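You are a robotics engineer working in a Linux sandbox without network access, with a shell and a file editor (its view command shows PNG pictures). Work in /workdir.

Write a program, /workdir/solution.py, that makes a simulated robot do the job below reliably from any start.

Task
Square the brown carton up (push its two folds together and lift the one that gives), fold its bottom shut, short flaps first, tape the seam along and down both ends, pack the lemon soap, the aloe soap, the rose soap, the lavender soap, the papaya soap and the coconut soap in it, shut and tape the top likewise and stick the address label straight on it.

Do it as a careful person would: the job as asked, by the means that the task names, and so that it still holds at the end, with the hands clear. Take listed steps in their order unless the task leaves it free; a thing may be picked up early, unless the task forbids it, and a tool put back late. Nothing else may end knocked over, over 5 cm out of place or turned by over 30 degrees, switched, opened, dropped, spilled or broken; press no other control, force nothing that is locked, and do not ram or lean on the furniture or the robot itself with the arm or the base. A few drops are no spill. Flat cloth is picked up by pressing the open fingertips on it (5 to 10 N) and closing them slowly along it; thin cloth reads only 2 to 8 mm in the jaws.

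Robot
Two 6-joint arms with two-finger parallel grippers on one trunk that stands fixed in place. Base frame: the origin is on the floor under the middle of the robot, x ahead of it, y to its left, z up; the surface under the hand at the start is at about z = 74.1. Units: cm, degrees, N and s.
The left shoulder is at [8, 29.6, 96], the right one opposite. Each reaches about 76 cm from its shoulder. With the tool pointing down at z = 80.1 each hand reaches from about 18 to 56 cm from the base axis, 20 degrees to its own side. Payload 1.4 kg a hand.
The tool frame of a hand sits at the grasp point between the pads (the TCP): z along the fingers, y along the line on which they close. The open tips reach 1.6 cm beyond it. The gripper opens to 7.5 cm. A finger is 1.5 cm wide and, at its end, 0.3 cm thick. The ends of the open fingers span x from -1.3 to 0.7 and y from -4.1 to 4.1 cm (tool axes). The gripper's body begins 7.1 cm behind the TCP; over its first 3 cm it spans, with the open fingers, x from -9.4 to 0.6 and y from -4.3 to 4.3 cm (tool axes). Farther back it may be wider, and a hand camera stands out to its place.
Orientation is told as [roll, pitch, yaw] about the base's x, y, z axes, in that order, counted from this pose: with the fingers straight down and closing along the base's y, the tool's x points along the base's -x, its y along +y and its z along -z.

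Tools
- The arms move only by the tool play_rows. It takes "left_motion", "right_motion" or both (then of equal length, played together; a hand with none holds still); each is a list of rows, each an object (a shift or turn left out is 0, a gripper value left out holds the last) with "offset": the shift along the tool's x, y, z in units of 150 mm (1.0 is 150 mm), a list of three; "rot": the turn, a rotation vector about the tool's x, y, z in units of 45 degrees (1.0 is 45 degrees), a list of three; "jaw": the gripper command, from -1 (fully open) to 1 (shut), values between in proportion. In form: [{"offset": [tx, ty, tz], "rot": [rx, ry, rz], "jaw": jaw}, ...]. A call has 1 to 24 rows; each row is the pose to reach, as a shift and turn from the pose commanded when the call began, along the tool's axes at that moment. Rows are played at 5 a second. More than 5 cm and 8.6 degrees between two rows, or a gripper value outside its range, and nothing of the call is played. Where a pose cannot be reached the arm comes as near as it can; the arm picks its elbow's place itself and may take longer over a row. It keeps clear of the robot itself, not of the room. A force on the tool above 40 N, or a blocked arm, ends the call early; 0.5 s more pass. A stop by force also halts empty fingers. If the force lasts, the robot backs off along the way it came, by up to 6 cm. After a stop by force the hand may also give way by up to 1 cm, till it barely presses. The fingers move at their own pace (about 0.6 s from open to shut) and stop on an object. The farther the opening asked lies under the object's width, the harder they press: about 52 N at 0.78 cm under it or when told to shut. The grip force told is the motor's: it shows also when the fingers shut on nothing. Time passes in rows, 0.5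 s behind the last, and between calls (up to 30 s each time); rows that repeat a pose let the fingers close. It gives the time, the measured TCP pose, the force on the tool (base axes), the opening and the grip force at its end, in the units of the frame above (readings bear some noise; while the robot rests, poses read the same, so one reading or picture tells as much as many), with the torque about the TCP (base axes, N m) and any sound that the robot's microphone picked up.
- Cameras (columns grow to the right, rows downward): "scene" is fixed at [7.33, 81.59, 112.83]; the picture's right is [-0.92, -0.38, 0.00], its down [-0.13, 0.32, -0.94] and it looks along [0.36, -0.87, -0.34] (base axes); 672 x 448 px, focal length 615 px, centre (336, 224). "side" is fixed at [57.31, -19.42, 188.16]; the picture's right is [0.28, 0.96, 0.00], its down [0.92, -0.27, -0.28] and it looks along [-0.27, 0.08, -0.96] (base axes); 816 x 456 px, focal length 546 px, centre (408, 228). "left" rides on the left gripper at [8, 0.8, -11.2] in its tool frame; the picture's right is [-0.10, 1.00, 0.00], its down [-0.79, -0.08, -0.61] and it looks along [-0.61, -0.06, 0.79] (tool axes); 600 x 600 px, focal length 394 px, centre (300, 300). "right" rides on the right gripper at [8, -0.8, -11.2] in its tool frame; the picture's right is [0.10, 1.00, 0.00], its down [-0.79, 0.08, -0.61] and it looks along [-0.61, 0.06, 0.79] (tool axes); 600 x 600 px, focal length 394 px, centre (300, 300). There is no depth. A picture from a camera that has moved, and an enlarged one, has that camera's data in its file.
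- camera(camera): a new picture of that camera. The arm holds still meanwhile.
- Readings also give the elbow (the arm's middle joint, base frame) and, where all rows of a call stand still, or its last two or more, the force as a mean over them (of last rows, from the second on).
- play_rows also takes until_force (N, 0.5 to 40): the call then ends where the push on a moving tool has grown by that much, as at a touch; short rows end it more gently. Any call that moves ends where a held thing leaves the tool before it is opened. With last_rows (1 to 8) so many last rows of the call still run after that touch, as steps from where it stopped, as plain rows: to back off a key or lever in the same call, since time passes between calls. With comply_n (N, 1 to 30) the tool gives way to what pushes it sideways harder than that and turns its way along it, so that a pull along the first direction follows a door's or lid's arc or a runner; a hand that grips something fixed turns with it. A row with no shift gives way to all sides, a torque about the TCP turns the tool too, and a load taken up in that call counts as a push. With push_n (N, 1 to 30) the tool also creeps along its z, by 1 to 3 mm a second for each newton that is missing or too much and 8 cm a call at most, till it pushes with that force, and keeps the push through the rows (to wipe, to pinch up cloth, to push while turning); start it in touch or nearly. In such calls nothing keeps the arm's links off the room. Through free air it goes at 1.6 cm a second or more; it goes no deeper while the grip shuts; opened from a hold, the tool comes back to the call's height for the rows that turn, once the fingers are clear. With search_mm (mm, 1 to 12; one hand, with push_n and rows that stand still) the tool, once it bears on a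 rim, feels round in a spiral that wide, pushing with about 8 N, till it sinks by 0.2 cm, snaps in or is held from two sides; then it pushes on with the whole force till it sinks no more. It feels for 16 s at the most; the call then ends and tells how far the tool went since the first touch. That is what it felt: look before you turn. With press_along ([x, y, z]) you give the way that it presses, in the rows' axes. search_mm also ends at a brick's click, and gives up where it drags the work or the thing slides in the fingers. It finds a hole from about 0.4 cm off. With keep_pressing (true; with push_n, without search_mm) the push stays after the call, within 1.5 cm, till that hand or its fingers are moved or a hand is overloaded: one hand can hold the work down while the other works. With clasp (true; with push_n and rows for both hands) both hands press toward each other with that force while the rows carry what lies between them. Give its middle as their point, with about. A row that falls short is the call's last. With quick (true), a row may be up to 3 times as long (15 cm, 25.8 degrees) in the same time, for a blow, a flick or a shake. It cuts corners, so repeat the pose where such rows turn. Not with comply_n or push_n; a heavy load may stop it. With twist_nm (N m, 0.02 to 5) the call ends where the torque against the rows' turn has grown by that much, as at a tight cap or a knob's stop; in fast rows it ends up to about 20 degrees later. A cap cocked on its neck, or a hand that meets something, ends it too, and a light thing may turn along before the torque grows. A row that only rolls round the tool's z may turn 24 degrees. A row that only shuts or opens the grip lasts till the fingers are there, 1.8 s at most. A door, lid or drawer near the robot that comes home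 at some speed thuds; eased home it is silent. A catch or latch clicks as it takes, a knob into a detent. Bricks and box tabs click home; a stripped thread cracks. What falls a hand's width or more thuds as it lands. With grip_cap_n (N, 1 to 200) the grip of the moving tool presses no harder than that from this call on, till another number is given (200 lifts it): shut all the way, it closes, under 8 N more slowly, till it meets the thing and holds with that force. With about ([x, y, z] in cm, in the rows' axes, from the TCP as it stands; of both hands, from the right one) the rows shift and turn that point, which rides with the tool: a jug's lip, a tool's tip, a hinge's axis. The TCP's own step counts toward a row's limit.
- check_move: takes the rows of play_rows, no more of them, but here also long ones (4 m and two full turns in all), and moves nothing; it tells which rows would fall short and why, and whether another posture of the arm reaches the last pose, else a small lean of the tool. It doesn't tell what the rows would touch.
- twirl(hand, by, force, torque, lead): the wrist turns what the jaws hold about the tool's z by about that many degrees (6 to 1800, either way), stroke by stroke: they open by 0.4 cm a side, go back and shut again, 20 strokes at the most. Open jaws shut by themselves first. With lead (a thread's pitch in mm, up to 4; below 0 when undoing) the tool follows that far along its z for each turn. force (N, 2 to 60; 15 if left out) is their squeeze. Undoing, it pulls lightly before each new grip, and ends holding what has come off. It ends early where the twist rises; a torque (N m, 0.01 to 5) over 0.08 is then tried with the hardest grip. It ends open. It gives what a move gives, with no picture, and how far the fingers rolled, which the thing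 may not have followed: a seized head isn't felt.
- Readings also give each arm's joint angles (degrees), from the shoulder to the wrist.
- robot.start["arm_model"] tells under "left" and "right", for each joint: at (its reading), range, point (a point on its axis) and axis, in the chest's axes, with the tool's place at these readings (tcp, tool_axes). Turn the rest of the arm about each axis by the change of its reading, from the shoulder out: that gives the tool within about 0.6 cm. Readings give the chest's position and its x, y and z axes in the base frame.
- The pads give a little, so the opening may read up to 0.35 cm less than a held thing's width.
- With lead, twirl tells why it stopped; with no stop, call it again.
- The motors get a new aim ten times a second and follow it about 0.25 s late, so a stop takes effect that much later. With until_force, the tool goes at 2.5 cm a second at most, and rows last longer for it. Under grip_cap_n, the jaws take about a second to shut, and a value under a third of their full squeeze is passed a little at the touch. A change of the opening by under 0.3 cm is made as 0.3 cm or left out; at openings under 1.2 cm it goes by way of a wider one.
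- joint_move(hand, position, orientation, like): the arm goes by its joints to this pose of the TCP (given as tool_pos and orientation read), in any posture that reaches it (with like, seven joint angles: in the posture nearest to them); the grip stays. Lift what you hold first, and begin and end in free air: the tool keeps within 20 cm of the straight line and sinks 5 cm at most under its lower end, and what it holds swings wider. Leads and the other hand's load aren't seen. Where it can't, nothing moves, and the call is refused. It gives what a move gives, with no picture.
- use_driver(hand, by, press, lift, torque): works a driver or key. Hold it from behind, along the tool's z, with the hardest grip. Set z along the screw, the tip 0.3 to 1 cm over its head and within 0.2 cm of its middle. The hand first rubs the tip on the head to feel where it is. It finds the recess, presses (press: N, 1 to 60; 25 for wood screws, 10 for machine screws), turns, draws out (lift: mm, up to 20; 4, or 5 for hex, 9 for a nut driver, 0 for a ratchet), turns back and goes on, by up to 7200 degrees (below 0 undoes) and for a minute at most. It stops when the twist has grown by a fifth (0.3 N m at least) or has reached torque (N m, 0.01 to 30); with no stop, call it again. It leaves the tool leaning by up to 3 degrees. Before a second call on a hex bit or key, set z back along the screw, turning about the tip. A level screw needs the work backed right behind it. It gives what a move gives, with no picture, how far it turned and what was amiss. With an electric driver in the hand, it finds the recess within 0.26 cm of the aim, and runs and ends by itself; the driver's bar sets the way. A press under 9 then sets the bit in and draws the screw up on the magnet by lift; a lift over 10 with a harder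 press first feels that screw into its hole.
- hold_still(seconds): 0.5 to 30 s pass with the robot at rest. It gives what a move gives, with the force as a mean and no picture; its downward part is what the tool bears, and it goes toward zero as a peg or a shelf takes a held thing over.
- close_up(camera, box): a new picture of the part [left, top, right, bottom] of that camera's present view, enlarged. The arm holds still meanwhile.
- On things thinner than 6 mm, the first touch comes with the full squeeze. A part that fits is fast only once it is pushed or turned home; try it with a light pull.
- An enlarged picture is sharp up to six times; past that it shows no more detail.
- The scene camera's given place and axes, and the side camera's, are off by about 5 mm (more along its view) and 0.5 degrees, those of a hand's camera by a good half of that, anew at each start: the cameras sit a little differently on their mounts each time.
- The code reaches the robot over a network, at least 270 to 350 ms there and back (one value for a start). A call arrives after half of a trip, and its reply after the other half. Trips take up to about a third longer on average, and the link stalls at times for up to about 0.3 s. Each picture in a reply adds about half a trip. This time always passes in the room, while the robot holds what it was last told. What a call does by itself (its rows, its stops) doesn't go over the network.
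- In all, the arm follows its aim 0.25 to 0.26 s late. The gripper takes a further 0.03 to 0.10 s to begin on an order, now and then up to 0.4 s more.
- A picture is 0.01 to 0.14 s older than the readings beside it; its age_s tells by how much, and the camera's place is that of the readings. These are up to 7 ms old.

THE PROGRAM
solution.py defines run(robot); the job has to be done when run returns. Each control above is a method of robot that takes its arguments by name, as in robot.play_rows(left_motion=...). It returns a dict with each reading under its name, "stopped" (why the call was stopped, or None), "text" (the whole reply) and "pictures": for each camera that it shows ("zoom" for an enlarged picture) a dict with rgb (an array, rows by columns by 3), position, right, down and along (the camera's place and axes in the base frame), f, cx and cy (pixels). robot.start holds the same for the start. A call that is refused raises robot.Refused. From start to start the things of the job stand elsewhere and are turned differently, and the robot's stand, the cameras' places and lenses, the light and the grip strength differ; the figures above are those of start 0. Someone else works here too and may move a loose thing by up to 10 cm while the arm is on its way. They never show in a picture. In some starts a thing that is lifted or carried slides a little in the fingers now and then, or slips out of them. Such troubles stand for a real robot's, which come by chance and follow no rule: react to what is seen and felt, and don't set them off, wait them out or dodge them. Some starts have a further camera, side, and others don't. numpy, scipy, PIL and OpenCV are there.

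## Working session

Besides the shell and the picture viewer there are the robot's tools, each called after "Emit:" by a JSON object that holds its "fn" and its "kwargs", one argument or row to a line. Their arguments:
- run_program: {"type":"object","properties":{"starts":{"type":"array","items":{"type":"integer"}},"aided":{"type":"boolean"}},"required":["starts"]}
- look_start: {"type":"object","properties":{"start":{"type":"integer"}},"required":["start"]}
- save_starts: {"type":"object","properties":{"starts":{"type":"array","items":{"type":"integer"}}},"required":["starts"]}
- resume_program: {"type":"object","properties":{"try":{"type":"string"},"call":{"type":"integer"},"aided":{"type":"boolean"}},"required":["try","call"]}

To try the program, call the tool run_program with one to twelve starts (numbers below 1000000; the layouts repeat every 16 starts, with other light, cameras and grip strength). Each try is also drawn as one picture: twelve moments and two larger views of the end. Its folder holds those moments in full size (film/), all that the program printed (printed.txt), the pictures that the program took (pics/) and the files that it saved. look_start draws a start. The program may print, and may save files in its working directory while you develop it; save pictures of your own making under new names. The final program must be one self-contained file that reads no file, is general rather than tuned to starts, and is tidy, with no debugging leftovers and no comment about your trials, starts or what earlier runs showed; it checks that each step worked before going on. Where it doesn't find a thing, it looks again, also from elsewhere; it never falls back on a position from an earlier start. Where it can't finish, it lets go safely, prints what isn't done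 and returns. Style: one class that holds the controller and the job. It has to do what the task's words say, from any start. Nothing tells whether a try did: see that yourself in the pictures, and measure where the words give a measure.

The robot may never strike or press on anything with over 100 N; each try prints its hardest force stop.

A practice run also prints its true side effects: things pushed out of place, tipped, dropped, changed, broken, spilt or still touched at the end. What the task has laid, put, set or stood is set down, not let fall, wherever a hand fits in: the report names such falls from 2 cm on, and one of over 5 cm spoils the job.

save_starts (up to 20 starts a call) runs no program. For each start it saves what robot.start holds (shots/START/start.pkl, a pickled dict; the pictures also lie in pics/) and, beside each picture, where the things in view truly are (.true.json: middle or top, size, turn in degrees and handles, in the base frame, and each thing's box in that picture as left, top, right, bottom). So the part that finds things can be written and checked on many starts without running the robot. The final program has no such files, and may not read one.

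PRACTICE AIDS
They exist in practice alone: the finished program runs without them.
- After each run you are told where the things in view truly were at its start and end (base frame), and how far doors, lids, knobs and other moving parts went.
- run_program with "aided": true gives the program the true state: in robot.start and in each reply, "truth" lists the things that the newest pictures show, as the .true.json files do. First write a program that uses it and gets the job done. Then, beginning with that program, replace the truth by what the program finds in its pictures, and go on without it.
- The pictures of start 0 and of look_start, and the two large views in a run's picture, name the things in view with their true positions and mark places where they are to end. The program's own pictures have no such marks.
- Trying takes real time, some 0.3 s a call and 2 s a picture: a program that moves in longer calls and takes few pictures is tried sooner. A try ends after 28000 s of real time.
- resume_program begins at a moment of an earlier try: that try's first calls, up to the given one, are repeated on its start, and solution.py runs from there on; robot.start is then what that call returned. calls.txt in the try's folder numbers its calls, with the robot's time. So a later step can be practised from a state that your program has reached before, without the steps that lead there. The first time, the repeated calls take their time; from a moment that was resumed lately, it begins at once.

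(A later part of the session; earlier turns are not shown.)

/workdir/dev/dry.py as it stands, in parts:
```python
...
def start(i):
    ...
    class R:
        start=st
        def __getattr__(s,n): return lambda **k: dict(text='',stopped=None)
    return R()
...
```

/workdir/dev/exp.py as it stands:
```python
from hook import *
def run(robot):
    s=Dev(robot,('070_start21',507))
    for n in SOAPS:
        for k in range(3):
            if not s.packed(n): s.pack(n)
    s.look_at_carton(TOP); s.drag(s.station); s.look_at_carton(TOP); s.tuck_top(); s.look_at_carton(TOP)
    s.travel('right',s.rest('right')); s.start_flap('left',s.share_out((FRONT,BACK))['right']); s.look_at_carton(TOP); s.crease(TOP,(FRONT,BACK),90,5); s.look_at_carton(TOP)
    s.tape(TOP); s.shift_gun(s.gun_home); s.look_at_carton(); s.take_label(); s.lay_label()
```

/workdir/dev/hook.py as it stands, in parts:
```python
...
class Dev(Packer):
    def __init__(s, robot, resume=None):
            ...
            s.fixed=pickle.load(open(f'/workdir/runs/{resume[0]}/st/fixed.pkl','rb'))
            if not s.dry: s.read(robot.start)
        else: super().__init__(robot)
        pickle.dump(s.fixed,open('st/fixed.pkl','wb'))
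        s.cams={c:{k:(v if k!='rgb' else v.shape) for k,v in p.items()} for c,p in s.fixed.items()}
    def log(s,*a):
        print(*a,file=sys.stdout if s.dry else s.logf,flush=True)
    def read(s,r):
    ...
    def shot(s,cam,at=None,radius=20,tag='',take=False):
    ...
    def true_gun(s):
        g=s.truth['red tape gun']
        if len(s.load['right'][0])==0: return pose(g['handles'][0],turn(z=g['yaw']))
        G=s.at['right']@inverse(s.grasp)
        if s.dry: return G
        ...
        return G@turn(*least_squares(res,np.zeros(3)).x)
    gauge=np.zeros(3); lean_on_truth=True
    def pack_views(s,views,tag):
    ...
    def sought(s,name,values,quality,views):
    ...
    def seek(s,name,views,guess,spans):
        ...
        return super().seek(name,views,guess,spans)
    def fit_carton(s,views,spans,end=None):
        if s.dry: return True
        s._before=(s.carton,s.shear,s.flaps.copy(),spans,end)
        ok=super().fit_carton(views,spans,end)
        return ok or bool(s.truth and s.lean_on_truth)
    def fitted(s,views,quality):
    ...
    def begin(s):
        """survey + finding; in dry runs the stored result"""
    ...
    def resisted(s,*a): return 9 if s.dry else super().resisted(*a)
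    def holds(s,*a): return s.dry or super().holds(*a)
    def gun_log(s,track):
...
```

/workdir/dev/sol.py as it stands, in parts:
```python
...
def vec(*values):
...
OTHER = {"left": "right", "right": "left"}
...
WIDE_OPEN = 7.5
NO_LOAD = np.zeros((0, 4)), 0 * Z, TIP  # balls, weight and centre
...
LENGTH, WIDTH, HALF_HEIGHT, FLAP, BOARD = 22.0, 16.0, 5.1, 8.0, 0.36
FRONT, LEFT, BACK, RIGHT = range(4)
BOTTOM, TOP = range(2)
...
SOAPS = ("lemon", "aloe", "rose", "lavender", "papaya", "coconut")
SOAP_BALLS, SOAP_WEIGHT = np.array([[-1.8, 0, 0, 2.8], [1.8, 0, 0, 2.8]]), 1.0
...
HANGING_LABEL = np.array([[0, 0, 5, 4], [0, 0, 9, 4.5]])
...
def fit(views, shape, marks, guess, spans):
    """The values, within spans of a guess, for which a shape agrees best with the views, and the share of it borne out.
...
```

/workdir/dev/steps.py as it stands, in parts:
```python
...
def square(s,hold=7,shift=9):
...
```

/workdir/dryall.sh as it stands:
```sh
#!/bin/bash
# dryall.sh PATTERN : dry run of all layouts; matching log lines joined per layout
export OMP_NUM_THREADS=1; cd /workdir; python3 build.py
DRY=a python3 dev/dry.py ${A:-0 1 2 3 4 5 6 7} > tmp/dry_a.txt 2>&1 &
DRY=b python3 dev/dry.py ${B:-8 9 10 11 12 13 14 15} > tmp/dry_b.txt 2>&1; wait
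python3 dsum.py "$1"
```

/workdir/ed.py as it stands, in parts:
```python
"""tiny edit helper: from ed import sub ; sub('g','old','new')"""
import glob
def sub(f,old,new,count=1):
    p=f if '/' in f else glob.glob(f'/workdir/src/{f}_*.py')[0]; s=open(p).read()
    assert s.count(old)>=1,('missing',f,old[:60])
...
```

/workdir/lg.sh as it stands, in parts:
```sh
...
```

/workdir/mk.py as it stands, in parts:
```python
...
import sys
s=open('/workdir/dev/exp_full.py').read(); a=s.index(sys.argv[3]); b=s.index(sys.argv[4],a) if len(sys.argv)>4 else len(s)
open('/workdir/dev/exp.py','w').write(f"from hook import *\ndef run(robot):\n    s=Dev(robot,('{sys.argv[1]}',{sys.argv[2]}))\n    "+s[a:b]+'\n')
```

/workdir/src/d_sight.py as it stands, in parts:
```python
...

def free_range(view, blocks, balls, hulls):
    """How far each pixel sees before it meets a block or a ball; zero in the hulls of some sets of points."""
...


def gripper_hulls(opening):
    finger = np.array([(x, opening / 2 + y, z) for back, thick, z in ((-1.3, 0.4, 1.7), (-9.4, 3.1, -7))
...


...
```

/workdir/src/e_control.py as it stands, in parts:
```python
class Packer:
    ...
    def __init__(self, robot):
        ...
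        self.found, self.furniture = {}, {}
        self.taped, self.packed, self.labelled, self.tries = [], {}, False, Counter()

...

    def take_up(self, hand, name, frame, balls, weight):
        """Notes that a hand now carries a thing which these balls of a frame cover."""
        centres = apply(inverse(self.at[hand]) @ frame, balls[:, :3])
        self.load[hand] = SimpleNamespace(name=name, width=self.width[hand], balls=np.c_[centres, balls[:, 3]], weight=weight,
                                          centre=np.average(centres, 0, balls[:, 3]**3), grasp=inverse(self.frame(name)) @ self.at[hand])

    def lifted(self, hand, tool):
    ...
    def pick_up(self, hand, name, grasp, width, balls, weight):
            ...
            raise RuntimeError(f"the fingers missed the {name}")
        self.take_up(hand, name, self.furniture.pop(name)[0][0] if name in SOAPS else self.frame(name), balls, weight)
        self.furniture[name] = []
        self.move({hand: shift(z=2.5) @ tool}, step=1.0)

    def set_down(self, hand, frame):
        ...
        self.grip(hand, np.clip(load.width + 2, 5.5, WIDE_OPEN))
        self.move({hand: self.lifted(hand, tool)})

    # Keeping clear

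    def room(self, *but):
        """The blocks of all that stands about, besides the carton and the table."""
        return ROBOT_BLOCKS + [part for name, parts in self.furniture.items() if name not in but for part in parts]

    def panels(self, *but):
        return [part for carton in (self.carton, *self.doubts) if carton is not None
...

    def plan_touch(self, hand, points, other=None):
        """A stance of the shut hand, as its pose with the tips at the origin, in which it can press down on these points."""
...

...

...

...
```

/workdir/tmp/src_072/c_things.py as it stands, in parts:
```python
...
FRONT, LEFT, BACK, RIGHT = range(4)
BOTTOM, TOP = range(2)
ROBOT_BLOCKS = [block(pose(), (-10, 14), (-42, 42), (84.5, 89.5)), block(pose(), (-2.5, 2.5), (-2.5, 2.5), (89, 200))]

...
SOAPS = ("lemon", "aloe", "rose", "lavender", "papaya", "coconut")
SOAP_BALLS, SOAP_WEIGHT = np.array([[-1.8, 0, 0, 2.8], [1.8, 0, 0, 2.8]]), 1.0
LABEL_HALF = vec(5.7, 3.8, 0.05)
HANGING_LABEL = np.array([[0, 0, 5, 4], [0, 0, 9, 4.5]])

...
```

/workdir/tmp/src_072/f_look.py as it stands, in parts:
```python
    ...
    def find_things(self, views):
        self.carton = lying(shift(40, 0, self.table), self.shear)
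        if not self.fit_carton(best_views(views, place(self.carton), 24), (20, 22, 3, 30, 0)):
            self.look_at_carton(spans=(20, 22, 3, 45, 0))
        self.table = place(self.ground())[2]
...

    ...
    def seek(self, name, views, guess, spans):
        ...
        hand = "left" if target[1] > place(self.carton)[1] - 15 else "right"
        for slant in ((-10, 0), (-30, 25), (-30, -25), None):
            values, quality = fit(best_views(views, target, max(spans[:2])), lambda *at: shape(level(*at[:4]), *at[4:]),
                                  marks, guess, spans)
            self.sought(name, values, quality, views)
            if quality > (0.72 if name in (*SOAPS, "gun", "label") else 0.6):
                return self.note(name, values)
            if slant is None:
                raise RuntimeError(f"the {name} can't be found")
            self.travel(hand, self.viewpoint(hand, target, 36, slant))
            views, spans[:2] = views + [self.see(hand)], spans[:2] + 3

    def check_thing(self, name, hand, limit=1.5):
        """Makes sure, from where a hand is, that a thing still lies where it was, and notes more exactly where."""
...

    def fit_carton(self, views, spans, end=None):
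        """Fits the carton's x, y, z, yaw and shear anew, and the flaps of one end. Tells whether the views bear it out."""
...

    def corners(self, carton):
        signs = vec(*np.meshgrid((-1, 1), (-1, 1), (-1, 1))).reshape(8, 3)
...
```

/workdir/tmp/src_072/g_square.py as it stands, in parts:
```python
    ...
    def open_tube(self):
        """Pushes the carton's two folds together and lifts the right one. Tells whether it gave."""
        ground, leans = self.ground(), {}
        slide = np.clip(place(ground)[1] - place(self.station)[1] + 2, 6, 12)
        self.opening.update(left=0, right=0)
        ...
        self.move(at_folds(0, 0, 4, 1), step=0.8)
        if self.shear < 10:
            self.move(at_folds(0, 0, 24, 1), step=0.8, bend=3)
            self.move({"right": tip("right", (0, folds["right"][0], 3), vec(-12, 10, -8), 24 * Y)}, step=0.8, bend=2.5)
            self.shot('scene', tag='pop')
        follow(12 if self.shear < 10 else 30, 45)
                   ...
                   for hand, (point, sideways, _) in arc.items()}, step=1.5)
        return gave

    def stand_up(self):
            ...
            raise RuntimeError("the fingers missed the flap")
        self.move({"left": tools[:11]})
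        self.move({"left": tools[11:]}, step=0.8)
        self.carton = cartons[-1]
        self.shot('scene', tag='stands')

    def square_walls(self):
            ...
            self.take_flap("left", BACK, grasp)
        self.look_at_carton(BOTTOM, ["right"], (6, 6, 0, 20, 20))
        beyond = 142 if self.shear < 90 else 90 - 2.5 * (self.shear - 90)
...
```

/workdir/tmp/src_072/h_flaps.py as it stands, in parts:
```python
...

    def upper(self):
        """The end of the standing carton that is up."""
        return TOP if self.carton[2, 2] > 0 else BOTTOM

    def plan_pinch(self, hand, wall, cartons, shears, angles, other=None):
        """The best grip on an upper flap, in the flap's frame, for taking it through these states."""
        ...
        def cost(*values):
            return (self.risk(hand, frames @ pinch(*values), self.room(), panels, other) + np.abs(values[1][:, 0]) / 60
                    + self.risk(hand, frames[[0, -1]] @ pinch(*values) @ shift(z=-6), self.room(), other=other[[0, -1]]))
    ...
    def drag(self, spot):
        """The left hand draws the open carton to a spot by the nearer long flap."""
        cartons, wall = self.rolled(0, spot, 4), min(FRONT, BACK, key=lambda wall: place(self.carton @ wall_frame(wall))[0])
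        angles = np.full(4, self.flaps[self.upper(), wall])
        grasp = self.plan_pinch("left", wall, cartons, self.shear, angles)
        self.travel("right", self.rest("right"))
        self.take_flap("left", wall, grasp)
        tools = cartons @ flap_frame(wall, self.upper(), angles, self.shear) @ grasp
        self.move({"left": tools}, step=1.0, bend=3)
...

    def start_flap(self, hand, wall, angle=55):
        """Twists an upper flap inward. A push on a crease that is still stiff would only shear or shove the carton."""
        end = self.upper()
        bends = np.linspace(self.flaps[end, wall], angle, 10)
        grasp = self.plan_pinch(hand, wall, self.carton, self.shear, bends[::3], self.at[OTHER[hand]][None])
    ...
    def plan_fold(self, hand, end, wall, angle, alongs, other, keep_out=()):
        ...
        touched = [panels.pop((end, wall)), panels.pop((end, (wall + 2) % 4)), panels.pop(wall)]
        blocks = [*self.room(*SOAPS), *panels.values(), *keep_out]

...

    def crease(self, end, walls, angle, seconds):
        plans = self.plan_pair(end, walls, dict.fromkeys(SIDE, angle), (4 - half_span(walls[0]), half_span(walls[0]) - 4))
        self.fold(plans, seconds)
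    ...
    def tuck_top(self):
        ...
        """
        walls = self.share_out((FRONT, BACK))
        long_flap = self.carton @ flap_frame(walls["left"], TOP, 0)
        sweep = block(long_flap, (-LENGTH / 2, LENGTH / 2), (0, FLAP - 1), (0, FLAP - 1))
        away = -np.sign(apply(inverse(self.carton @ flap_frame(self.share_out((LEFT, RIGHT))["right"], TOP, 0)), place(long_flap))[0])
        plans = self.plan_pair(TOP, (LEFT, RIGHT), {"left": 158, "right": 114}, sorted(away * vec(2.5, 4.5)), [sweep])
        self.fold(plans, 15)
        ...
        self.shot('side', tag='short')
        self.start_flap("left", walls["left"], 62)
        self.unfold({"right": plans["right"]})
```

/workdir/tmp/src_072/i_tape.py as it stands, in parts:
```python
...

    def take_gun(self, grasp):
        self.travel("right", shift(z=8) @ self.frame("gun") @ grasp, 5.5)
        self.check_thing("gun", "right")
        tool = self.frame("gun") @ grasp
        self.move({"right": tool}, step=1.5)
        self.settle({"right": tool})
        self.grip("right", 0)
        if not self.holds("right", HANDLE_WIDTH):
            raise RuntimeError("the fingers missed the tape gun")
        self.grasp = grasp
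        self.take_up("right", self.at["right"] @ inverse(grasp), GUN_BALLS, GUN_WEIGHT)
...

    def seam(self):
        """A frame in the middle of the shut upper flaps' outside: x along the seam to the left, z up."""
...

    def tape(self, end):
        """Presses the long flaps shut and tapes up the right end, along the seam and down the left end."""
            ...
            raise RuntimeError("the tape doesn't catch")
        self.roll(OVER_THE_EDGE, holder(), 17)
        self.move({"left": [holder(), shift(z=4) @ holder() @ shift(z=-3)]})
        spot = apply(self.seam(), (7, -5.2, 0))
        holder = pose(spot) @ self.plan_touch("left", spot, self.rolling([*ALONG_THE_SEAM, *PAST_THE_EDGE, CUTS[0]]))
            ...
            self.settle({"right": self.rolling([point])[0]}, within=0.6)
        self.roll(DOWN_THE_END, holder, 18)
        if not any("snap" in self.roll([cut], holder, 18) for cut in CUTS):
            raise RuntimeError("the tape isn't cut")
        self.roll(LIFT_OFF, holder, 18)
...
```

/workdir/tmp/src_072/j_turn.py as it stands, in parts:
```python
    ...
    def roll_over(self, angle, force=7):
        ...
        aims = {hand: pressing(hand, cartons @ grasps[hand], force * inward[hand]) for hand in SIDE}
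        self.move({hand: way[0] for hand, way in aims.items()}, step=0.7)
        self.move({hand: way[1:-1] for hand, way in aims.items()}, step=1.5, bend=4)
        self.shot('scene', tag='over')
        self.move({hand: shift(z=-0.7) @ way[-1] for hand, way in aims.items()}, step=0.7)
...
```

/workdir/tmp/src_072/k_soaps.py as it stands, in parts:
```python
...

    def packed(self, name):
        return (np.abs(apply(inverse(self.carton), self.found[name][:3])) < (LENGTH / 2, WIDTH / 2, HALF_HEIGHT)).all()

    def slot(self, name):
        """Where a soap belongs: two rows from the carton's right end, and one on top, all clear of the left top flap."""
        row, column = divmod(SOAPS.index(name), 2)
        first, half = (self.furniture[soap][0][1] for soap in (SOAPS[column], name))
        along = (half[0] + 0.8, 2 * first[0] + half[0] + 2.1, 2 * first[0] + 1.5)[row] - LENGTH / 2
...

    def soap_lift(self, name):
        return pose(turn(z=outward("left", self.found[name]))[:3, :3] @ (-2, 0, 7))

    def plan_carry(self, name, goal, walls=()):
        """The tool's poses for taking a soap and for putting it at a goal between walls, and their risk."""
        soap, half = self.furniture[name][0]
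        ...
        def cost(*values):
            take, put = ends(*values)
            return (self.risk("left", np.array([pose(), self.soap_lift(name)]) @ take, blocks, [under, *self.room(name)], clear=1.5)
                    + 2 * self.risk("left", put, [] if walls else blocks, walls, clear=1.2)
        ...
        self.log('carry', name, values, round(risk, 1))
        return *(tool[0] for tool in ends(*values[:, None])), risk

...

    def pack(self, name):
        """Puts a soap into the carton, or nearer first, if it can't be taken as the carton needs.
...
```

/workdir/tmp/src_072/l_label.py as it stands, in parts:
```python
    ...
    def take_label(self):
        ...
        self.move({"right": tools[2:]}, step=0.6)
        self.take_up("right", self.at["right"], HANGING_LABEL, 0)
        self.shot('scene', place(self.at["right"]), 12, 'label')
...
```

```bash
cd /workdir && python3 - <<'EOF'
from ed import sub
sub('e','''    def take_up(self, hand, name, frame, balls, weight):
        """Notes that a hand now carries a thing which these balls of a frame cover."""
        centres = apply(inverse(self.at[hand]) @ frame, balls[:, :3])
        self.load[hand] = SimpleNamespace(name=name, width=self.width[hand], balls=np.c_[centres, balls[:, 3]], weight=weight,
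                                          centre=np.average(centres, 0, balls[:, 3]**3), grasp=inverse(self.frame(name)) @ self.at[hand])
''','''    def take_up(self, hand, name, grasp, balls, weight):
        """Notes that a hand now carries a thing, which these balls cover. The grasp is the tool's pose in the thing's frame."""
        centres = apply(inverse(grasp), balls[:, :3])
        self.load[hand] = SimpleNamespace(name=name, grasp=grasp, width=self.width[hand], balls=np.c_[centres, balls[:, 3]],
                                          weight=weight, centre=np.average(centres, 0, balls[:, 3]**3))
''')
sub('e','''        self.take_up(hand, name, self.furniture.pop(name)[0][0] if name in SOAPS else self.frame(name), balls, weight)
        self.furniture[name] = []
''','''        self.take_up(hand, name, grasp, balls, weight)
        del self.furniture[name]
''')
sub('c','np.array([[-1.8, 0, 0, 2.8], [1.8, 0, 0, 2.8]]), 1.0','np.array([[-1.8, 0, -1.5, 2.8], [1.8, 0, -1.5, 2.8]]), 1.0')
sub('c','HANGING_LABEL = np.array([[0, 0, 5, 4], [0, 0, 9, 4.5]])','HANGING_LABEL = np.array([[-1, 0, -1.7, 4], [2.5, 0, -3.7, 4.5]])')
# looking
sub('f','''        if not self.fit_carton(best_views(views, place(self.carton), 24), (20, 22, 3, 30, 0)):
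            self.look_at_carton(spans=(20, 22, 3, 45, 0))''','''        if not self.fit_carton(best_views(views, place(self.carton), 24), (20, 22, 3, 30, 0, 0)):
            self.look_at_carton(spans=(20, 22, 3, 45, 0, 0))''')
s=open('src/f_look.py').read()
a=s.index('    def fit_carton'); b=s.index('    def corners')
s=s[:a]+'''    def lies(self):
        return abs(self.carton[2, 2]) < 0.5

    def upper(self):
        """The end of the standing carton that is up."""
        return TOP if self.carton[2, 2] > 0.5 else BOTTOM

    def fit_carton(self, views, spans):
        """Fits the carton's x, y, z, yaw, shear and upper flaps anew, within spans. Tells whether the views bear it out."""
        def state(carton, x, y, z, yaw, shear, *angles):
            flaps, shear = self.flaps.tolist(), np.maximum(shear, 2)
            flaps[self.upper()] = angles or flaps[self.upper()]
            sheared = wall_frame(FRONT, self.shear) @ inverse(wall_frame(FRONT, shear)) if carton[2, 1] > 0.5 else pose()
            return level(x, y, z, yaw) @ pose(axes=carton) @ sheared, shear, flaps

        angles, fits = self.flaps[self.upper()] if spans[5] else (), []
        for carton in (self.carton, *self.doubts):
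            values, quality = fit(views, lambda *at: list(carton_blocks(*state(carton, *at)).values()), carton_marks(),
                                  (*place(carton), 0, self.shear, *angles), np.r_[spans[:5], [spans[5]] * len(angles)])
            fits.append((quality, state(carton, *values)))
        quality, (carton, shear, flaps) = max(fits, key=lambda pair: pair[0])
        if quality > 0.6:
            self.carton, self.doubts, self.shear, self.flaps = carton, [], shear, np.array(flaps)
        self.fitted(views, quality)
        return quality > 0.6

    def look_at_carton(self, hands=("right", "left"), spans=None):
        """Sees how the carton and its flaps stand, with these hands' cameras and the fixed ones; if need be, again from elsewhere."""
        shearing = 0 if self.taped else 10 if self.flaps.max() > 60 else 40
        target, spans = self.bulk_middle(self.carton), spans or (12, 12, 0, 30, shearing, 0 if self.lies() else 60)
        for slant in ((-15, 40), (-35, 25), (0, 25)):
            for hand in hands:
                self.travel(hand, self.viewpoint(hand, target, 40, vec(*slant) * vec(1, SIDE[hand])))
            if self.fit_carton([self.see(camera, target) for camera in (*hands, *self.fixed)], spans):
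                return
            spans = np.multiply(spans, 1.4)
        raise RuntimeError("the carton can't be made out")

    def check_carton(self, hands, limit=1.5):
        """Makes sure, from where these hands are, that the carton is still where they are about to touch it."""
        before, target = self.carton, self.bulk_middle(self.carton)
        found = self.fit_carton([self.see(camera, target) for camera in (*hands, *self.fixed)], (12, 12, 0, 30, 0, 0))
        if not found or np.dot(apart(before, self.carton), (1, 0.15)) > limit:
            raise RuntimeError("the carton has moved")

'''+s[b:]
open('src/f_look.py','w').write(s)
sub('h','''    def upper(self):
        """The end of the standing carton that is up."""
        return TOP if self.carton[2, 2] > 0 else BOTTOM

''','')
sub('g','''        self.look_at_carton(BOTTOM, ["right"], (6, 6, 0, 20, 20))''','''        self.look_at_carton(["right"], (6, 6, 0, 20, 20, 60))''')
sub('g','''        self.move({"left": tools[:11]})
        self.move({"left": tools[11:]}, step=0.8)
        self.carton = cartons[-1]
        self.shot('scene', tag='stands')
''','''        self.carton, self.doubts = cartons[-1], [self.carton]
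        self.move({"left": tools[:11]})
        self.move({"left": tools[11:]}, step=0.8)
        self.shot('scene', tag='stands')
        if not self.holds("left", BOARD):
            raise RuntimeError("the flap has slipped out of the fingers")
        self.doubts = []
        self.square_walls()
''')
sub('g','''lifts the right one. Tells whether it gave."""''','''lifts the right one. If it gives, the walls are bent past square."""''')
sub('g','''        return gave
''','')
sub('j','''        self.move({hand: way[0] for hand, way in aims.items()}, step=0.7)
''','''        self.move({hand: way[0] for hand, way in aims.items()}, step=0.7)
        self.carton, self.doubts = cartons[-1], [self.carton]
''')
sub('j','''        self.carton = cartons[-1]
''' if False else '''step=1)
        self.carton = cartons[-1]''','step=1)')
# gun
s=open('src/i_tape.py').read()
a=s.index('    def take_gun'); b=s.index('    def seam')
s=s[:a]+'''    def take_gun(self, grasp):
        self.pick_up("right", "gun", grasp, HANDLE_WIDTH, GUN_BALLS, GUN_WEIGHT)

    def shift_gun(self, goal):
        self.take_gun(self.carrying_grasp)
        self.set_down("right", goal)

'''+s[b:]
s=s.replace('self.grasp','self.load["right"].grasp')
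s=s.replace('''        self.travel("right", shift(z=12) @ self.gun_ready @ self.load["right"].grasp)
        self.lay_gun(self.gun_ready)''','''        self.put_back("right")
        self.look_at_carton()
        if self.flaps[end, LONG].min() < 84:
            raise RuntimeError("the tape doesn't hold the flaps")
        self.flaps[end] = 90
        self.taped.append(end)''')
s=s.replace('''        self.roll(OVER_THE_EDGE, holder(), 17)
''','''        self.roll(OVER_THE_EDGE, holder(), 17)
        self.check_roller(OVER_THE_EDGE)
''').replace('''        self.roll(DOWN_THE_END, holder, 18)
''','''        self.roll(DOWN_THE_END, holder, 18)
        self.check_roller(DOWN_THE_END)
''').replace('''    def tape(self, end):''','''    def check_roller(self, track):
        roller = apply(inverse(self.seam()) @ self.at["right"] @ inverse(self.load["right"].grasp), ROLLER)
        if norm(roller[::2] - track[-1][:2]) > 3.5:
            raise RuntimeError("the roller has left its track")

    def tape(self, end):''')
open('src/i_tape.py','w').write(s)
sub('c','BOTTOM, TOP = range(2)\n','LONG, SHORT = (BACK, FRONT), (RIGHT, LEFT)\nBOTTOM, TOP = range(2)\n')
sub('e','''        self.move({hand: self.lifted(hand, tool)})

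''','''        self.move({hand: self.lifted(hand, tool)})
        self.check_thing(load.name, hand, 99)

    def put_back(self, hand):
        frame = self.frame(self.load[hand].name)
        self.travel(hand, shift(z=4) @ self.lifted(hand, frame @ self.load[hand].grasp))
        self.set_down(hand, frame)

''')
EOF
grep -h "GUN" runs/068*/log.txt | sed -E 's/ +/ /g' | cut -c1-170
```

```text
#299 GUN [-14.6 -7. 110. 0. 0. ] roller [-14.5 0. -7.2] believed [-14.5 0.1 -7.2] slope 110 axis [-0.4 -2.1] carton moved [-0.2 -0.2 -0.1] 1
#301 GUN [-12.6 -4. 110. 7. 1. ] roller [-12.5 0.5 -5.1] believed [-11.5 0.7 -4.7] slope 110 axis [ 0.4 -0.9] carton moved [-0.1 -0.1 -0.1] 1
#304 GUN [-4.6 1.2 65. 0.5 -6. ] roller [-5.3 0.1 1. ] believed [-5. 0.4 0.8] slope 63 axis [ 0.2 -1. ] carton moved [-0.1 -0.1 -0.1] 1
#311 GUN [11.4 1.2 40. 1. -3. ] roller [12.8 -0.6 -0.9] believed [12.6 -0.1 -0.2] slope 42 axis [-2.2 -0.9] carton moved [-0.1 -0.1 -0.1] 1
#313 GUN [13.2 0.3 40. 0.5 -0.5] roller [13.6 -0.5 -0.9] believed [13.5 0.1 -0.4] slope 41 axis [-2.3 -0.9] carton moved [-0.1 -0.1 -0.1] 1
#315 GUN [13.1 -1.5 40. 0. -1. ] roller [13.3 -0.5 -1.9] believed [13.4 0. -1.4] slope 40 axis [-2.1 -0.9] carton moved [-0.1 -0.1 -0.1] 1
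#317 GUN [12.6 -5.5 40. -7. -2. ] roller [12.5 0.2 -6.3] believed [11.6 0.8 -5.4] slope 40 axis [-0.1 -0.9] carton moved [-0.1 -0.1 -0.1] 1
#319 GUN [13.3 -5.2 60. -7. 0. ] roller [12.8 0.1 -5.8] believed [11.7 0.6 -5.1] slope 58 axis [ 1.1 -0.9] carton moved [-0.1 -0.1 -0.1] 1
#322 GUN [16.6 7. 70. 0. 0. ] roller [17.2 -0.5 5.9] believed [16.6 -0. 6.5] slope 70 axis [ 0.1 -1.8] carton moved [-0.1 -0.2 -0.1] 1
```

```bash
cd /workdir && python3 - <<'EOF'
from ed import sub
sub('e','''    def put_back(self, hand):
        frame = self.frame(self.load[hand].name)
        self.travel(''','''    def carry_to(self, hand, frame):
        self.travel(''')
sub('i','self.put_back("right")','self.carry_to("right", self.gun_ready)')
sub('e','''    def plan_touch(''','''    def withdraw(self, hand):
        """Takes a hand a little up and back, off whatever it touches."""
        def tool(x, y, z, back):
            return shift(x, y, z) @ self.at[hand] @ shift(z=-back)

        def cost(*values):
            return self.risk(hand, tool(*values), self.room() + self.panels()) + (norm(vec(*values)[:, 0] - (0, 0, 3, 5)) / 2)**2

        self.move({hand: tool(*search(cost, [(-3, 3), (-3, 3), (0, 6), (0, 8)], 60, 4)[0])}, step=1.5)

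    def plan_touch(''')
# seek: may begin without views; the carton hides what is behind it
sub('f','''        for slant in ((-10, 0), (-30, 25), (-30, -25), None):
            values, quality = fit(best_views(views, target, max(spans[:2])), lambda *at: shape(level(*at[:4]), *at[4:]),
                                  marks, guess, spans)
            self.sought(name, values, quality, views)
            if quality > (0.72 if name in (*SOAPS, "gun", "label") else 0.6):
                return self.note(name, values)
            if slant is None:
                raise RuntimeError(f"the {name} can't be found")
            self.travel(hand, self.viewpoint(hand, target, 36, slant))
            views, spans[:2] = views + [self.see(hand)], spans[:2] + 3
''','''        for slant in ((-10, 0), (-30, 25), (-30, -25), None):
            if views:
                chosen = [hidden_by(view, self.panels()) for view in best_views(views, target, max(spans[:2]))]
                values, quality = fit(chosen, lambda *at: shape(level(*at[:4]), *at[4:]), marks, guess, spans)
                self.sought(name, values, quality, views)
                if quality > (0.72 if name in (*SOAPS, "gun", "label") else 0.6):
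                    return self.note(name, values)
            if slant is None:
                raise RuntimeError(f"the {name} can't be found")
            self.travel(hand, self.viewpoint(hand, target, 36, slant))
            views, spans[:2] = views + [self.see(hand)], spans[:2] + 3
''')
sub('d','''def free_range(view, blocks, balls, hulls):''','''def free_range(view, blocks, balls=np.zeros((0, 4)), hulls=()):''')
sub('d','''def gripper_hulls(''','''def hidden_by(view, blocks):
    return SimpleNamespace(**{**vars(view), "free": np.minimum(view.free, free_range(view, blocks) + 2)})


def gripper_hulls(''')
s=open('src/k_soaps.py').read()
a=s.index('    def packed('); b=s.index('    def slot(')
s=s[:a]+s[b:]
s=s.replace('''        first, half = (self.furniture[soap][0][1] for soap in (SOAPS[column], name))''','''        first, half = (soap_shape(pose(), *self.found[soap][4:])[0][1] for soap in (SOAPS[column], name))''')
a=s.index('    def soap_lift('); b=s.index('    def plan_carry(')
s=s[:a]+s[b:]
s=s.replace('''"""The tool's poses for taking a soap and for putting it at a goal between walls, and their risk."""''','''"""The grasp for taking a soap, the tool's pose for putting it at a goal between walls, and their risk."""''')
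s=s.replace('np.array([pose(), self.soap_lift(name)]) @ take','np.concatenate([take, self.lifted("left", take)], 1)')
s=s.replace('''        return *(tool[0] for tool in ends(*values[:, None])), risk''','''        (take,), (put,) = ends(*values[:, None])
        return inverse(self.frame(name)) @ take, put, risk''')
a=s.index('    def pack(')
s=s[:a]+'''    def take_soap(self, name, grasp):
        self.pick_up("left", name, grasp, 2 * self.furniture[name][0][1][1], SOAP_BALLS, SOAP_WEIGHT)
        self.move({"left": self.lifted("left", self.frame(name) @ grasp)})

    def pack(self, name):
        """Puts a soap into the carton, or just nearer, if it can't be taken as the carton needs.

        The hand barely fits in, so its body passes the right flap's edge first and its camera the left one after that.
        """
        floor = self.floor()
        walls = [block(floor @ shift(-0.4) @ wall_frame(wall), (-15, 15), (-9, 0), (0, 2 * HALF_HEIGHT + FLAP - 0.5)) for wall in range(4)]
        grasp, put, risk = self.plan_carry(name, self.slot(name), walls)
        if risk > 20 + 15 * self.tried(self.pack):
            grasp, put, _ = self.plan_carry(name, self.spare_spot(name))
            self.take_soap(name, grasp)
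            return self.carry_to("left", put @ inverse(grasp))
        way = np.array([*floor @ fingertip(vec(vec(0, 2, -0.6), 0, vec(23, 9.5, 7)), vec(-25, 3, 3), 0, 180), shift(z=3) @ put, put])
        self.take_soap(name, grasp)
        self.travel("left", way[0])
        self.check_carton(["left"])
        try:
            self.steer({"left": way})
            if name in SOAPS[2:4]:
                way[-2:] = pose(place(way[-2:]) - 1.2 * floor[:3, 0], turn(*5 * floor[:3, 1]) @ put)
                self.move({"left": way[-1]}, step=0.6)
            self.load["left"] = NO_LOAD
            self.grip("left", self.width["left"] + 0.9)
            self.packed.append(name)
        finally:
            self.move({"left": way[(place(way[1:-1])[:, 2] > place(self.at["left"])[2]).sum()::-1]}, step=1.5)
        self.shot('left', tag='packed')
'''
s=s.replace('''        floor = self.floor()
        walls''','''        self.travel("right", self.rest("right"))
        floor = self.floor()
        walls''').replace('20 + 15 * self.tried','5 + 15 * self.tried')
open('src/k_soaps.py','w').write(s)
sub('e','self.taped, self.packed, self.labelled, self.tries = [], {}, False, Counter()','self.taped, self.packed, self.labelled = [], [], False\n        self.tries, self.upset = Counter(), False')
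sub('h','self.room(*SOAPS)','self.room()')
sub('l','''        self.take_up("right", self.at["right"], HANGING_LABEL, 0)''','''        self.take_up("right", "label", label_grip(0, 0, *values), HANGING_LABEL, 0)''')
sub('h','''        end = self.upper()
        bends = np''','''        end = self.upper()
        bends = np''')
open('src/m_job.py','w').write('''    # The job

    def stands_at(self, spot, within=4):
        return np.dot(apart(self.carton, self.rolled(0, spot, 2)[-1]), (1, 0.3)) < within

    def gun_lies_at(self, spot):
        return np.dot(apart(self.frame("gun"), spot), (1, 0.15)) < 3

    def tried(self, step, again=0):
        """How often a step has been tried at this stage of the job."""
        key = step.__name__, len(self.taped), len(self.packed)
        self.tries[key] += again
        return self.tries[key]

    def next_step(self):
        """What is to be done next, as things were last seen and felt: a method and its arguments."""
        loose = [name for name in SOAPS if name not in self.packed]
        if self.upset:
            return self.recover,
        if not self.taped and self.lies():
            return self.open_tube if self.shear < 35 else self.stand_up,
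        if not self.taped and self.flaps.max() < 45 and abs(self.shear - 90) > 2 + 2 * self.tried(self.square_walls):
            return self.square_walls,
        if not self.taped:
            return self.next_to_shut(BOTTOM)
        if self.upper() == BOTTOM:
            return self.roll_over, 90 * self.stands_at(self.rolling_spot, 7)
        if loose:
            return (self.pack, loose[0]) if self.stands_at(self.packing_spot) else (self.drag, self.packing_spot)
        if TOP not in self.taped:
            return self.next_to_shut(TOP)
        if not self.gun_lies_at(self.gun_home):
            return self.shift_gun, self.gun_home
        return None if self.labelled else (self.stick_label,)

    def next_to_shut(self, end):
        short, long = self.flaps[end, SHORT], self.flaps[end, LONG]
        if not self.stands_at(self.station):
            return self.drag, self.station
        if long.max() < 22 and end == TOP:
            return self.tuck_top,
        if long.max() < 22 and short.min() < 18:
            return self.start_flap, "right", SHORT[int(short[0] >= 18)]
        if long.max() < 22 and short.min() < 86 - 3 * self.tried(self.crease):
            return self.crease, SHORT, 158, 15
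        if long.min() < 22:
            return self.start_flap, "left", LONG[int(long[0] >= 22)]
        if long.min() < 45 - 2 * self.tried(self.crease):
            return self.crease, LONG, 90, 8
        if not self.gun_lies_at(self.gun_ready):
            return self.shift_gun, self.gun_ready
        return self.tape, end

    def recover(self):
        """Frees the hands after a mishap, puts back what they carry and looks for what they have lost."""
        for hand in ("right", "left"):
            load, self.aim[hand] = self.load[hand], self.at[hand]
            if self.lost(hand):
                frame = self.at[hand] @ inverse(load.grasp)
                self.found[load.name][[0, 1, 3]] = *place(frame)[:2], heading(frame)
                self.load[hand] = load = NO_LOAD
            if load is NO_LOAD and self.opening[hand] < self.width[hand] - 0.1:
                self.grip(hand, min(self.width[hand] + 3, WIDE_OPEN))
            self.withdraw(hand)
            if load.name in ("gun", *SOAPS):
                self.carry_to(hand, self.frame(load.name))
        for name in self.found.keys() - self.furniture.keys() - set(self.packed):
            self.seek(name, [], self.found[name], (18, 18, 3, 180, 0.1)[:len(self.found[name])])
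            if (np.abs(apply(inverse(self.carton), self.found[name][:3])) < (LENGTH / 2, WIDTH / 2, HALF_HEIGHT)).all():
                self.packed.append(name)
                del self.furniture[name]

    def attempt(self, step, *arguments):
        """Takes a step and looks at what has come of it."""
        self.log('STEP', step.__name__, *[a for a in arguments if np.size(a) < 3])
        if self.tried(step, 1) > 8:
            raise RuntimeError(f"{step.__name__} keeps failing")
        try:
            step(*arguments)
            self.look_at_carton()
            self.upset = False
        except (RuntimeError, self.robot.Refused) as trouble:
            print(f"{step.__name__}: {trouble}")
            self.log('TROUBLE', trouble)
            self.upset = True

    def work(self):
        while step := self.next_step():
            self.attempt(*step)
''')
s=open('src/h_flaps.py').read()
s=s.replace('''    def start_flap(self, hand, wall, angle=55):
        """Twists''','''    def start_flap(self, hand, wall):
        self.travel(OTHER[hand], self.rest(OTHER[hand]))
        self.twist_flap(hand, wall, 55)

    def twist_flap(self, hand, wall, angle):
        """Twists''').replace('self.start_flap("left", walls["left"], 62)','self.twist_flap("left", walls["left"], 62)')
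s=s.replace('''    def crease(self, end, walls, angle, seconds):
        plans = self.plan_pair(end, walls''','''    def crease(self, walls, angle, seconds):
        plans = self.plan_pair(self.upper(), walls''').replace('self.share_out((FRONT, BACK))','self.share_out(LONG)').replace('self.share_out((LEFT, RIGHT))','self.share_out(SHORT)').replace('TOP, (LEFT, RIGHT),','TOP, SHORT,').replace('min(FRONT, BACK, key','min(LONG, key')
open('src/h_flaps.py','w').write(s)
sub('j','self.share_out((LEFT, RIGHT))','self.share_out(SHORT)')
sub('g','''        ground, leans = self.ground(), {}
''','''        if self.shear < 10:
            self.make_room()
        ground, leans = self.ground(), {}
''')
s=open('src/l_label.py').read()
s+='''
    def stick_label(self):
        if self.load["right"] is NO_LOAD:
            self.take_label()
        self.lay_label()
        self.labelled = True
'''
open('src/l_label.py','w').write(s)
# dev hooks
sub('dev/hook.py',"            if not s.dry: s.read(robot.start)\n","""            if not s.dry: s.read(robot.start)
            s.load={h:NO_LOAD if isinstance(l,tuple) or l.name is None else l for h,l in s.load.items()}
            for k,v in dict(doubts=[],taped=[],packed=[],labelled=False,tries=Counter(),upset=False).items(): s.__dict__.setdefault(k,v)
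""")
sub('dev/hook.py',"if len(s.load['right'][0])==0:","if s.load['right'].name!='gun':")
sub('dev/hook.py',"inverse(s.grasp)","inverse(s.load['right'].grasp)",0)
sub('dev/hook.py',"""    def fit_carton(s,views,spans,end=None):
        if s.dry: return True
        s._before=(s.carton,s.shear,s.flaps.copy(),spans,end)
        ok=super().fit_carton(views,spans,end)""","""    def fit_carton(s,views,spans):
        if s.dry: s.doubts=[]; return True
        s._before=(s.carton,s.shear,s.flaps.copy(),spans,s.upper() if spans[5] else None)
        ok=super().fit_carton(views,spans)""")
sub('dev/hook.py',"lean_on_truth=True","lean_on_truth=False")
sub('dev/hook.py',"    def holds(s,*a)","    def lost(s,*a): return not s.dry and super().lost(*a)\n    def holds(s,*a)")
sub('dev/hook.py',"        print(*a,file=","        print(*([f'#{s.n}'] if a[0] in('STEP','TROUBLE') else []),*a,file=")
open('dev/exp_full.py','w').write('''from hook import *
def run(robot):
    s=Dev(robot); s.begin(); s.plan_gun(); s.work()
''')
open('mk.py','w').write('''"""mk.py RUN CALL [code] : exp.py = the job resumed from that call (or the given code)"""
import sys
open('/workdir/dev/exp.py','w').write(f"from hook import *\\ndef run(robot):\\n    s=Dev(robot,('{sys.argv[1]}',{sys.argv[2]}))\\n    "+(sys.argv[3] if len(sys.argv)>3 else 's.work()')+'\\n')
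''')
EOF
cp dev/exp_full.py dev/exp.py; A=9 B=8 ./dryall.sh; grep -E "STEP|TROUBLE|Error|line" tmp/dry_b.txt | cut -d' ' -f3- | tr '\n' ';'
```

```text
9: raise RuntimeError("the roller has left its track") RuntimeError: the roller has left its track except (RuntimeError, self.robot.Refused) as trouble: TypeError: catching classes that do not inherit from BaseException is not allowed
8: raise RuntimeError("the roller has left its track") RuntimeError: the roller has left its track except (RuntimeError, self.robot.Refused) as trouble: TypeError: catching classes that do not inherit from BaseException is not allowed
open_tube;stand_up;start_flap right 3;start_flap right 1;crease (3, 1) 158 15;start_flap left 2;start_flap left 0;crease (2, 0) 90 8;shift_gun;tape 0;File "/workdir/dev/sol.py", line 1849, in attempt;File "/workdir/dev/sol.py", line 1557, in tape;File "/workdir/dev/sol.py", line 1533, in check_roller;  raise RuntimeError("the roller has left its track");roller has left its track;File "/workdir/dev/dry.py", line 22, in <module>;File "/workdir/dev/exp.py", line 3, in run;File "/workdir/dev/sol.py", line 1859, in work;File "/workdir/dev/sol.py", line 1852, in attempt;  except (RuntimeError, self.robot.Refused) as trouble:;  ...<2 lines>...;classes that do not inherit from BaseException is not allowed;
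```

```bash
cd /workdir && python3 - <<'EOF'
from ed import sub
sub('dev/hook.py',"    def holds(s,*a)","    def check_roller(s,*a): return s.dry or super().check_roller(*a)\n    def holds(s,*a)")
sub('dev/dry.py',"        start=st\n","        start=st; Refused=KeyError\n")
EOF
A=9 B=8 ./dryall.sh; grep -E "STEP|TROUBLE|Error|line" tmp/dry_b.txt | cut -d' ' -f3- | tr '\n' ';'; ./lg.sh 072 500 999 zzz | tail -22
```

```text
9: carry-rose=8 carry-laven=9 pinch-left-0=5
8: carry-rose=50 carry-rose=13 carry-laven=45 carry-laven=14 carry-papay=86 carry-cocon=69 pinch-left-0=6
open_tube;stand_up;start_flap right 3;start_flap right 1;crease (3, 1) 158 15;start_flap left 2;start_flap left 0;crease (2, 0) 90 8;shift_gun;tape 0;roll_over 0;roll_over 90;roll_over 90;drag;pack lemon;pack aloe;pack rose;pack rose;pack lavender;pack lavender;pack papaya;pack papaya;pack coconut;pack coconut;drag;tuck_top;start_flap left 2;crease (2, 0) 90 8;tape 1;shift_gun;stick_label;#512 t1078 settle<steer |L [60 6.1 81.7] e[0 -0.1 0.5] F[-2 1 0] w6.4 
#513 t1079 steer<pack |L [60.1 6.1 80.3] e[0.1 0 0.7] F[1 -1 0] w6.4 
#514 t1080 pack |L [60.1 6 79.2] e[0.2 -0.1 0.9] F[2 0 0] w6.4 
#515 t1082 grip<pack |L [60.2 5.9 79.4] e[0.2 -0.1 1.1] F[-2 1 2] w4.7 
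#516 t1084 pack |L [58.5 6.6 85.5] e[0.3 -0.1 -0.5] F[2 0 -1] w4.7 
#517 t1090 travel<pack |L [37.1 -0.9 99.4] e[0.5 -0.1 -0.2] F[-1 -1 -1] w4.7 
#518 t1091 steer<pack |L [37.1 -0.9 99.4] e[0.4 -0.1 -0.2] F[0 -1 -1] w4.7 
#519 t1092 settle<steer |L [36.7 -0.9 99.6] e[0.4 -0.1 -0.2] F[0 -1 0] w4.7 
#520 t1094 steer<pack |L [35.4 0.2 86.9] e[0 0.1 0.3] F[-2 2 -1] w4.7 
#521 t1095 settle<steer |L [35.7 0 86.4] e[-0.1 0.1 0.3] F[-2 2 -1] w4.7 
#522 t1097 steer<pack |L [37.5 -1.9 84.1] e[-0.1 0 0.4] F[-3 3 -1] w4.7 
#523 t1098 steer<pack |L [39.2 0 83.6] e[-0.4 -0.1 -0.9] F[0 -1 -1] w4.7 
#524 t1099 settle<steer |L [39.7 0.1 84.7] e[-0.3 -0.1 -0.7] F[2 -3 -1] w4.7 
#525 t1101 steer<pack |L [39.8 0 82.5] e[-0.2 -0.2 0.3] F[1 -1 2] w4.7 
#526 t1102 settle<steer |L [39.8 0 82.5] e[0 -0.3 1.2] F[1 -1 3] w4.7 
#527 t1103 settle<steer |L [39.8 0 82.4] e[0.2 -0.5 2] F[1 -1 4] w4.7 
#528 t1105 grip<pack |L [39.6 0.2 81.4] e[-0.1 -0.2 1] F[0 0 1] w5.6 
#529 t1109 pack |L [36.8 -0.6 99.2] e[0.1 0.2 -0.4] F[0 -1 1] w5.6 
#530 shot left packed: C[37.8 -1.7 80.1] u134 z[0 0.1 57.3] sh89 top[1 -1 1 -1] 
carry coconut [-2.5 9.2 4 0.6 -11.2 9.4 -0.5] 4.1
#531 t1115 travel<pack |L [49.1 12.2 85.9] e[0.1 0.2 0.4] F[-3 0 -1] w6.6 
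#532 SEEK coconut [48.3 9.3 78.5 91.4 4.5] q0.98 err[0.1 -0.4 -0.1] -0.6
```

```bash
cd /workdir && python3 mk.py 072_start21 530 "s.taped=[BOTTOM]; s.packed=list(SOAPS[:5]); [s.furniture.pop(n) for n in s.packed]; s.work()"
```

```text
(no output)
```

Emit:
{"fn": "resume_program", "kwargs": {
  "try": "072_start21",
  "call": 530,
  "aided": true
}}

```text
start 21: the program crashed; ended at 2515 s after 669 calls; force stops 0; side effects: none; picture: runs/073_start21/film.png
truly, at the start (base frame, cm): brown carton middle [44.4, -14.1, 75.0], turned -109.0 degrees; lemon soap middle [59.7, 28.3, 77.4], turned -178.0 degrees; brown carton inside top [40.2, -12.6, 83.2], turned -109.0 degrees; aloe soap middle [50.2, 28.0, 77.4], turned -178.0 degrees; rose soap middle [60.0, 18.2, 77.4], turned -178.0 degrees; lavender soap middle [50.5, 17.9, 77.4], turned -178.0 degrees; papaya soap middle [60.3, 8.2, 77.4], turned -178.0 degrees; coconut soap middle [50.8, 7.9, 77.4], turned -178.0 degrees; address label middle [45.0, -67.9, 83.4], turned -80.0 degrees; brown carton front bottom flap middle [35.8, -11.0, 75.0], turned to 0.0 degrees (shut 90.0, open 0.0); brown carton left bottom flap middle [37.2, -8.3, 75.7], turned to 0.0 degrees (shut 90.0, open 0.0); brown carton back bottom flap middle [30.5, -26.1, 75.9], turned to 0.0 degrees (shut 90.0, open 0.0); brown carton left wall middle [45.4, -11.2, 75.7], turned to 2.0 degrees (shut 90.0, open 0.0); brown carton right bottom flap middle [29.8, -29.1, 75.3], turned to -0.0 degrees (shut 90.0, open 0.0); brown carton back wall middle [39.1, -29.2, 75.9], turned to 178.0 degrees (shut 90.0, open 0.0); brown carton right wall middle [38.1, -32.0, 75.3], turned to 2.0 degrees (shut 90.0, open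 0.0)
truly, at the end (base frame, cm): brown carton middle [47.8, -2.4, 80.1], turned -52.0 degrees; lemon soap middle [49.2, -10.2, 77.0], turned -156.0 degrees; aloe soap middle [42.5, -14.5, 77.0], turned 40.0 degrees; rose soap middle [44.7, -3.2, 76.8], turned 45.0 degrees; lavender soap middle [37.6, -8.6, 76.8], turned 38.0 degrees; papaya soap middle [44.1, -9.1, 79.0], turned 41.0 degrees; coconut soap middle [39.5, -11.9, 79.8], turned 38.0 degrees; address label middle [45.0, -67.9, 83.4], turned -80.0 degrees; brown carton left top flap middle [37.0, -1.8, 84.3], turned to 95.5 degrees (shut 90.0, open 0.0); brown carton left wall middle [34.5, 1.4, 80.1], turned to 89.8 degrees (shut 90.0, open 0.0); brown carton back top flap middle [38.1, -10.0, 85.1], turned to 90.2 degrees (shut 90.0, open 0.0); brown carton back wall middle [34.8, -12.4, 80.1], turned to 90.2 degrees (shut 90.0, open 0.0); brown carton right top flap middle [45.7, -13.1, 84.7], turned to 90.0 degrees (shut 90.0, open 0.0); brown carton front top flap middle [44.6, -4.9, 85.1], turned to 90.3 degrees (shut 90.0, open 0.0); brown carton left bottom flap middle [37.0, -1.8, 75.4], turned to 89.7 degrees (shut 90.0, open 0.0); brown carton right wall middle [48.1, -16.3, 80.1], turned to 89.8 degrees (shut 90.0, open 0.0)
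truly, parts that move: brown carton front bottom flap turns from 90 (shut) to 0 (open) degrees: 0 at the start, 0 to 90.3 on the way, 90 at the end; brown carton left bottom flap turns from 90 (shut) to 0 (open) degrees: 0 at the start, 0 to 90 on the way, 89.7 at the end; brown carton back bottom flap turns from 90 (shut) to 0 (open) degrees: 0 at the start, 0 to 90.3 on the way, 90 at the end; brown carton left wall turns from 90 (shut) to 0 (open) degrees: 2 at the start, 2 to 89.9 on the way, 89.8 at the end; brown carton right bottom flap turns from 90 (shut) to 0 (open) degrees: -0 at the start, -0 to 90 on the way, 89.7 at the end; brown carton back wall turns from 90 (shut) to 0 (open) degrees: 178 at the start, 90.1 to 178 on the way, 90.2 at the end; brown carton right wall turns from 90 (shut) to 0 (open) degrees: 2 at the start, 2 to 89.8 on the way, 89.8 at the end; brown carton back top flap turns from 90 (shut) to 0 (open) degrees: 0.7 at the start, -0.9 to 90.3 on the way, 90.2 at the end
pack: the coconut has moved
tape: a pose is out of reach
tape: a pose is out of reach
tape: a pose is out of reach
tape: a pose is out of reach
tape: a pose is out of reach
tape: a pose is out of reach
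tape: a pose is out of reach
tape: a pose is out of reach
Traceback (most recent call last):
  File "solution.py", line 5, in run
    exp.run(robot)
    ~~~~~~~^^^^^^^
  File "/workdir/dev/exp.py", line 4, in run
    s.taped=[BOTTOM]; s.packed=list(SOAPS[:5]); [s.furniture.pop(n) for n in s.packed]; s.work()
                                                                                        ~~~~~~^^
  File "/workdir/dev/sol.py", line 1859, in work
    self.attempt(*step)
    ~~~~~~~~~~~~^^^^^^^
  File "/workdir/dev/sol.py", line 1847, in attempt
    raise RuntimeError(f"{step.__name__} keeps failing")
RuntimeError: tape keeps failing
```

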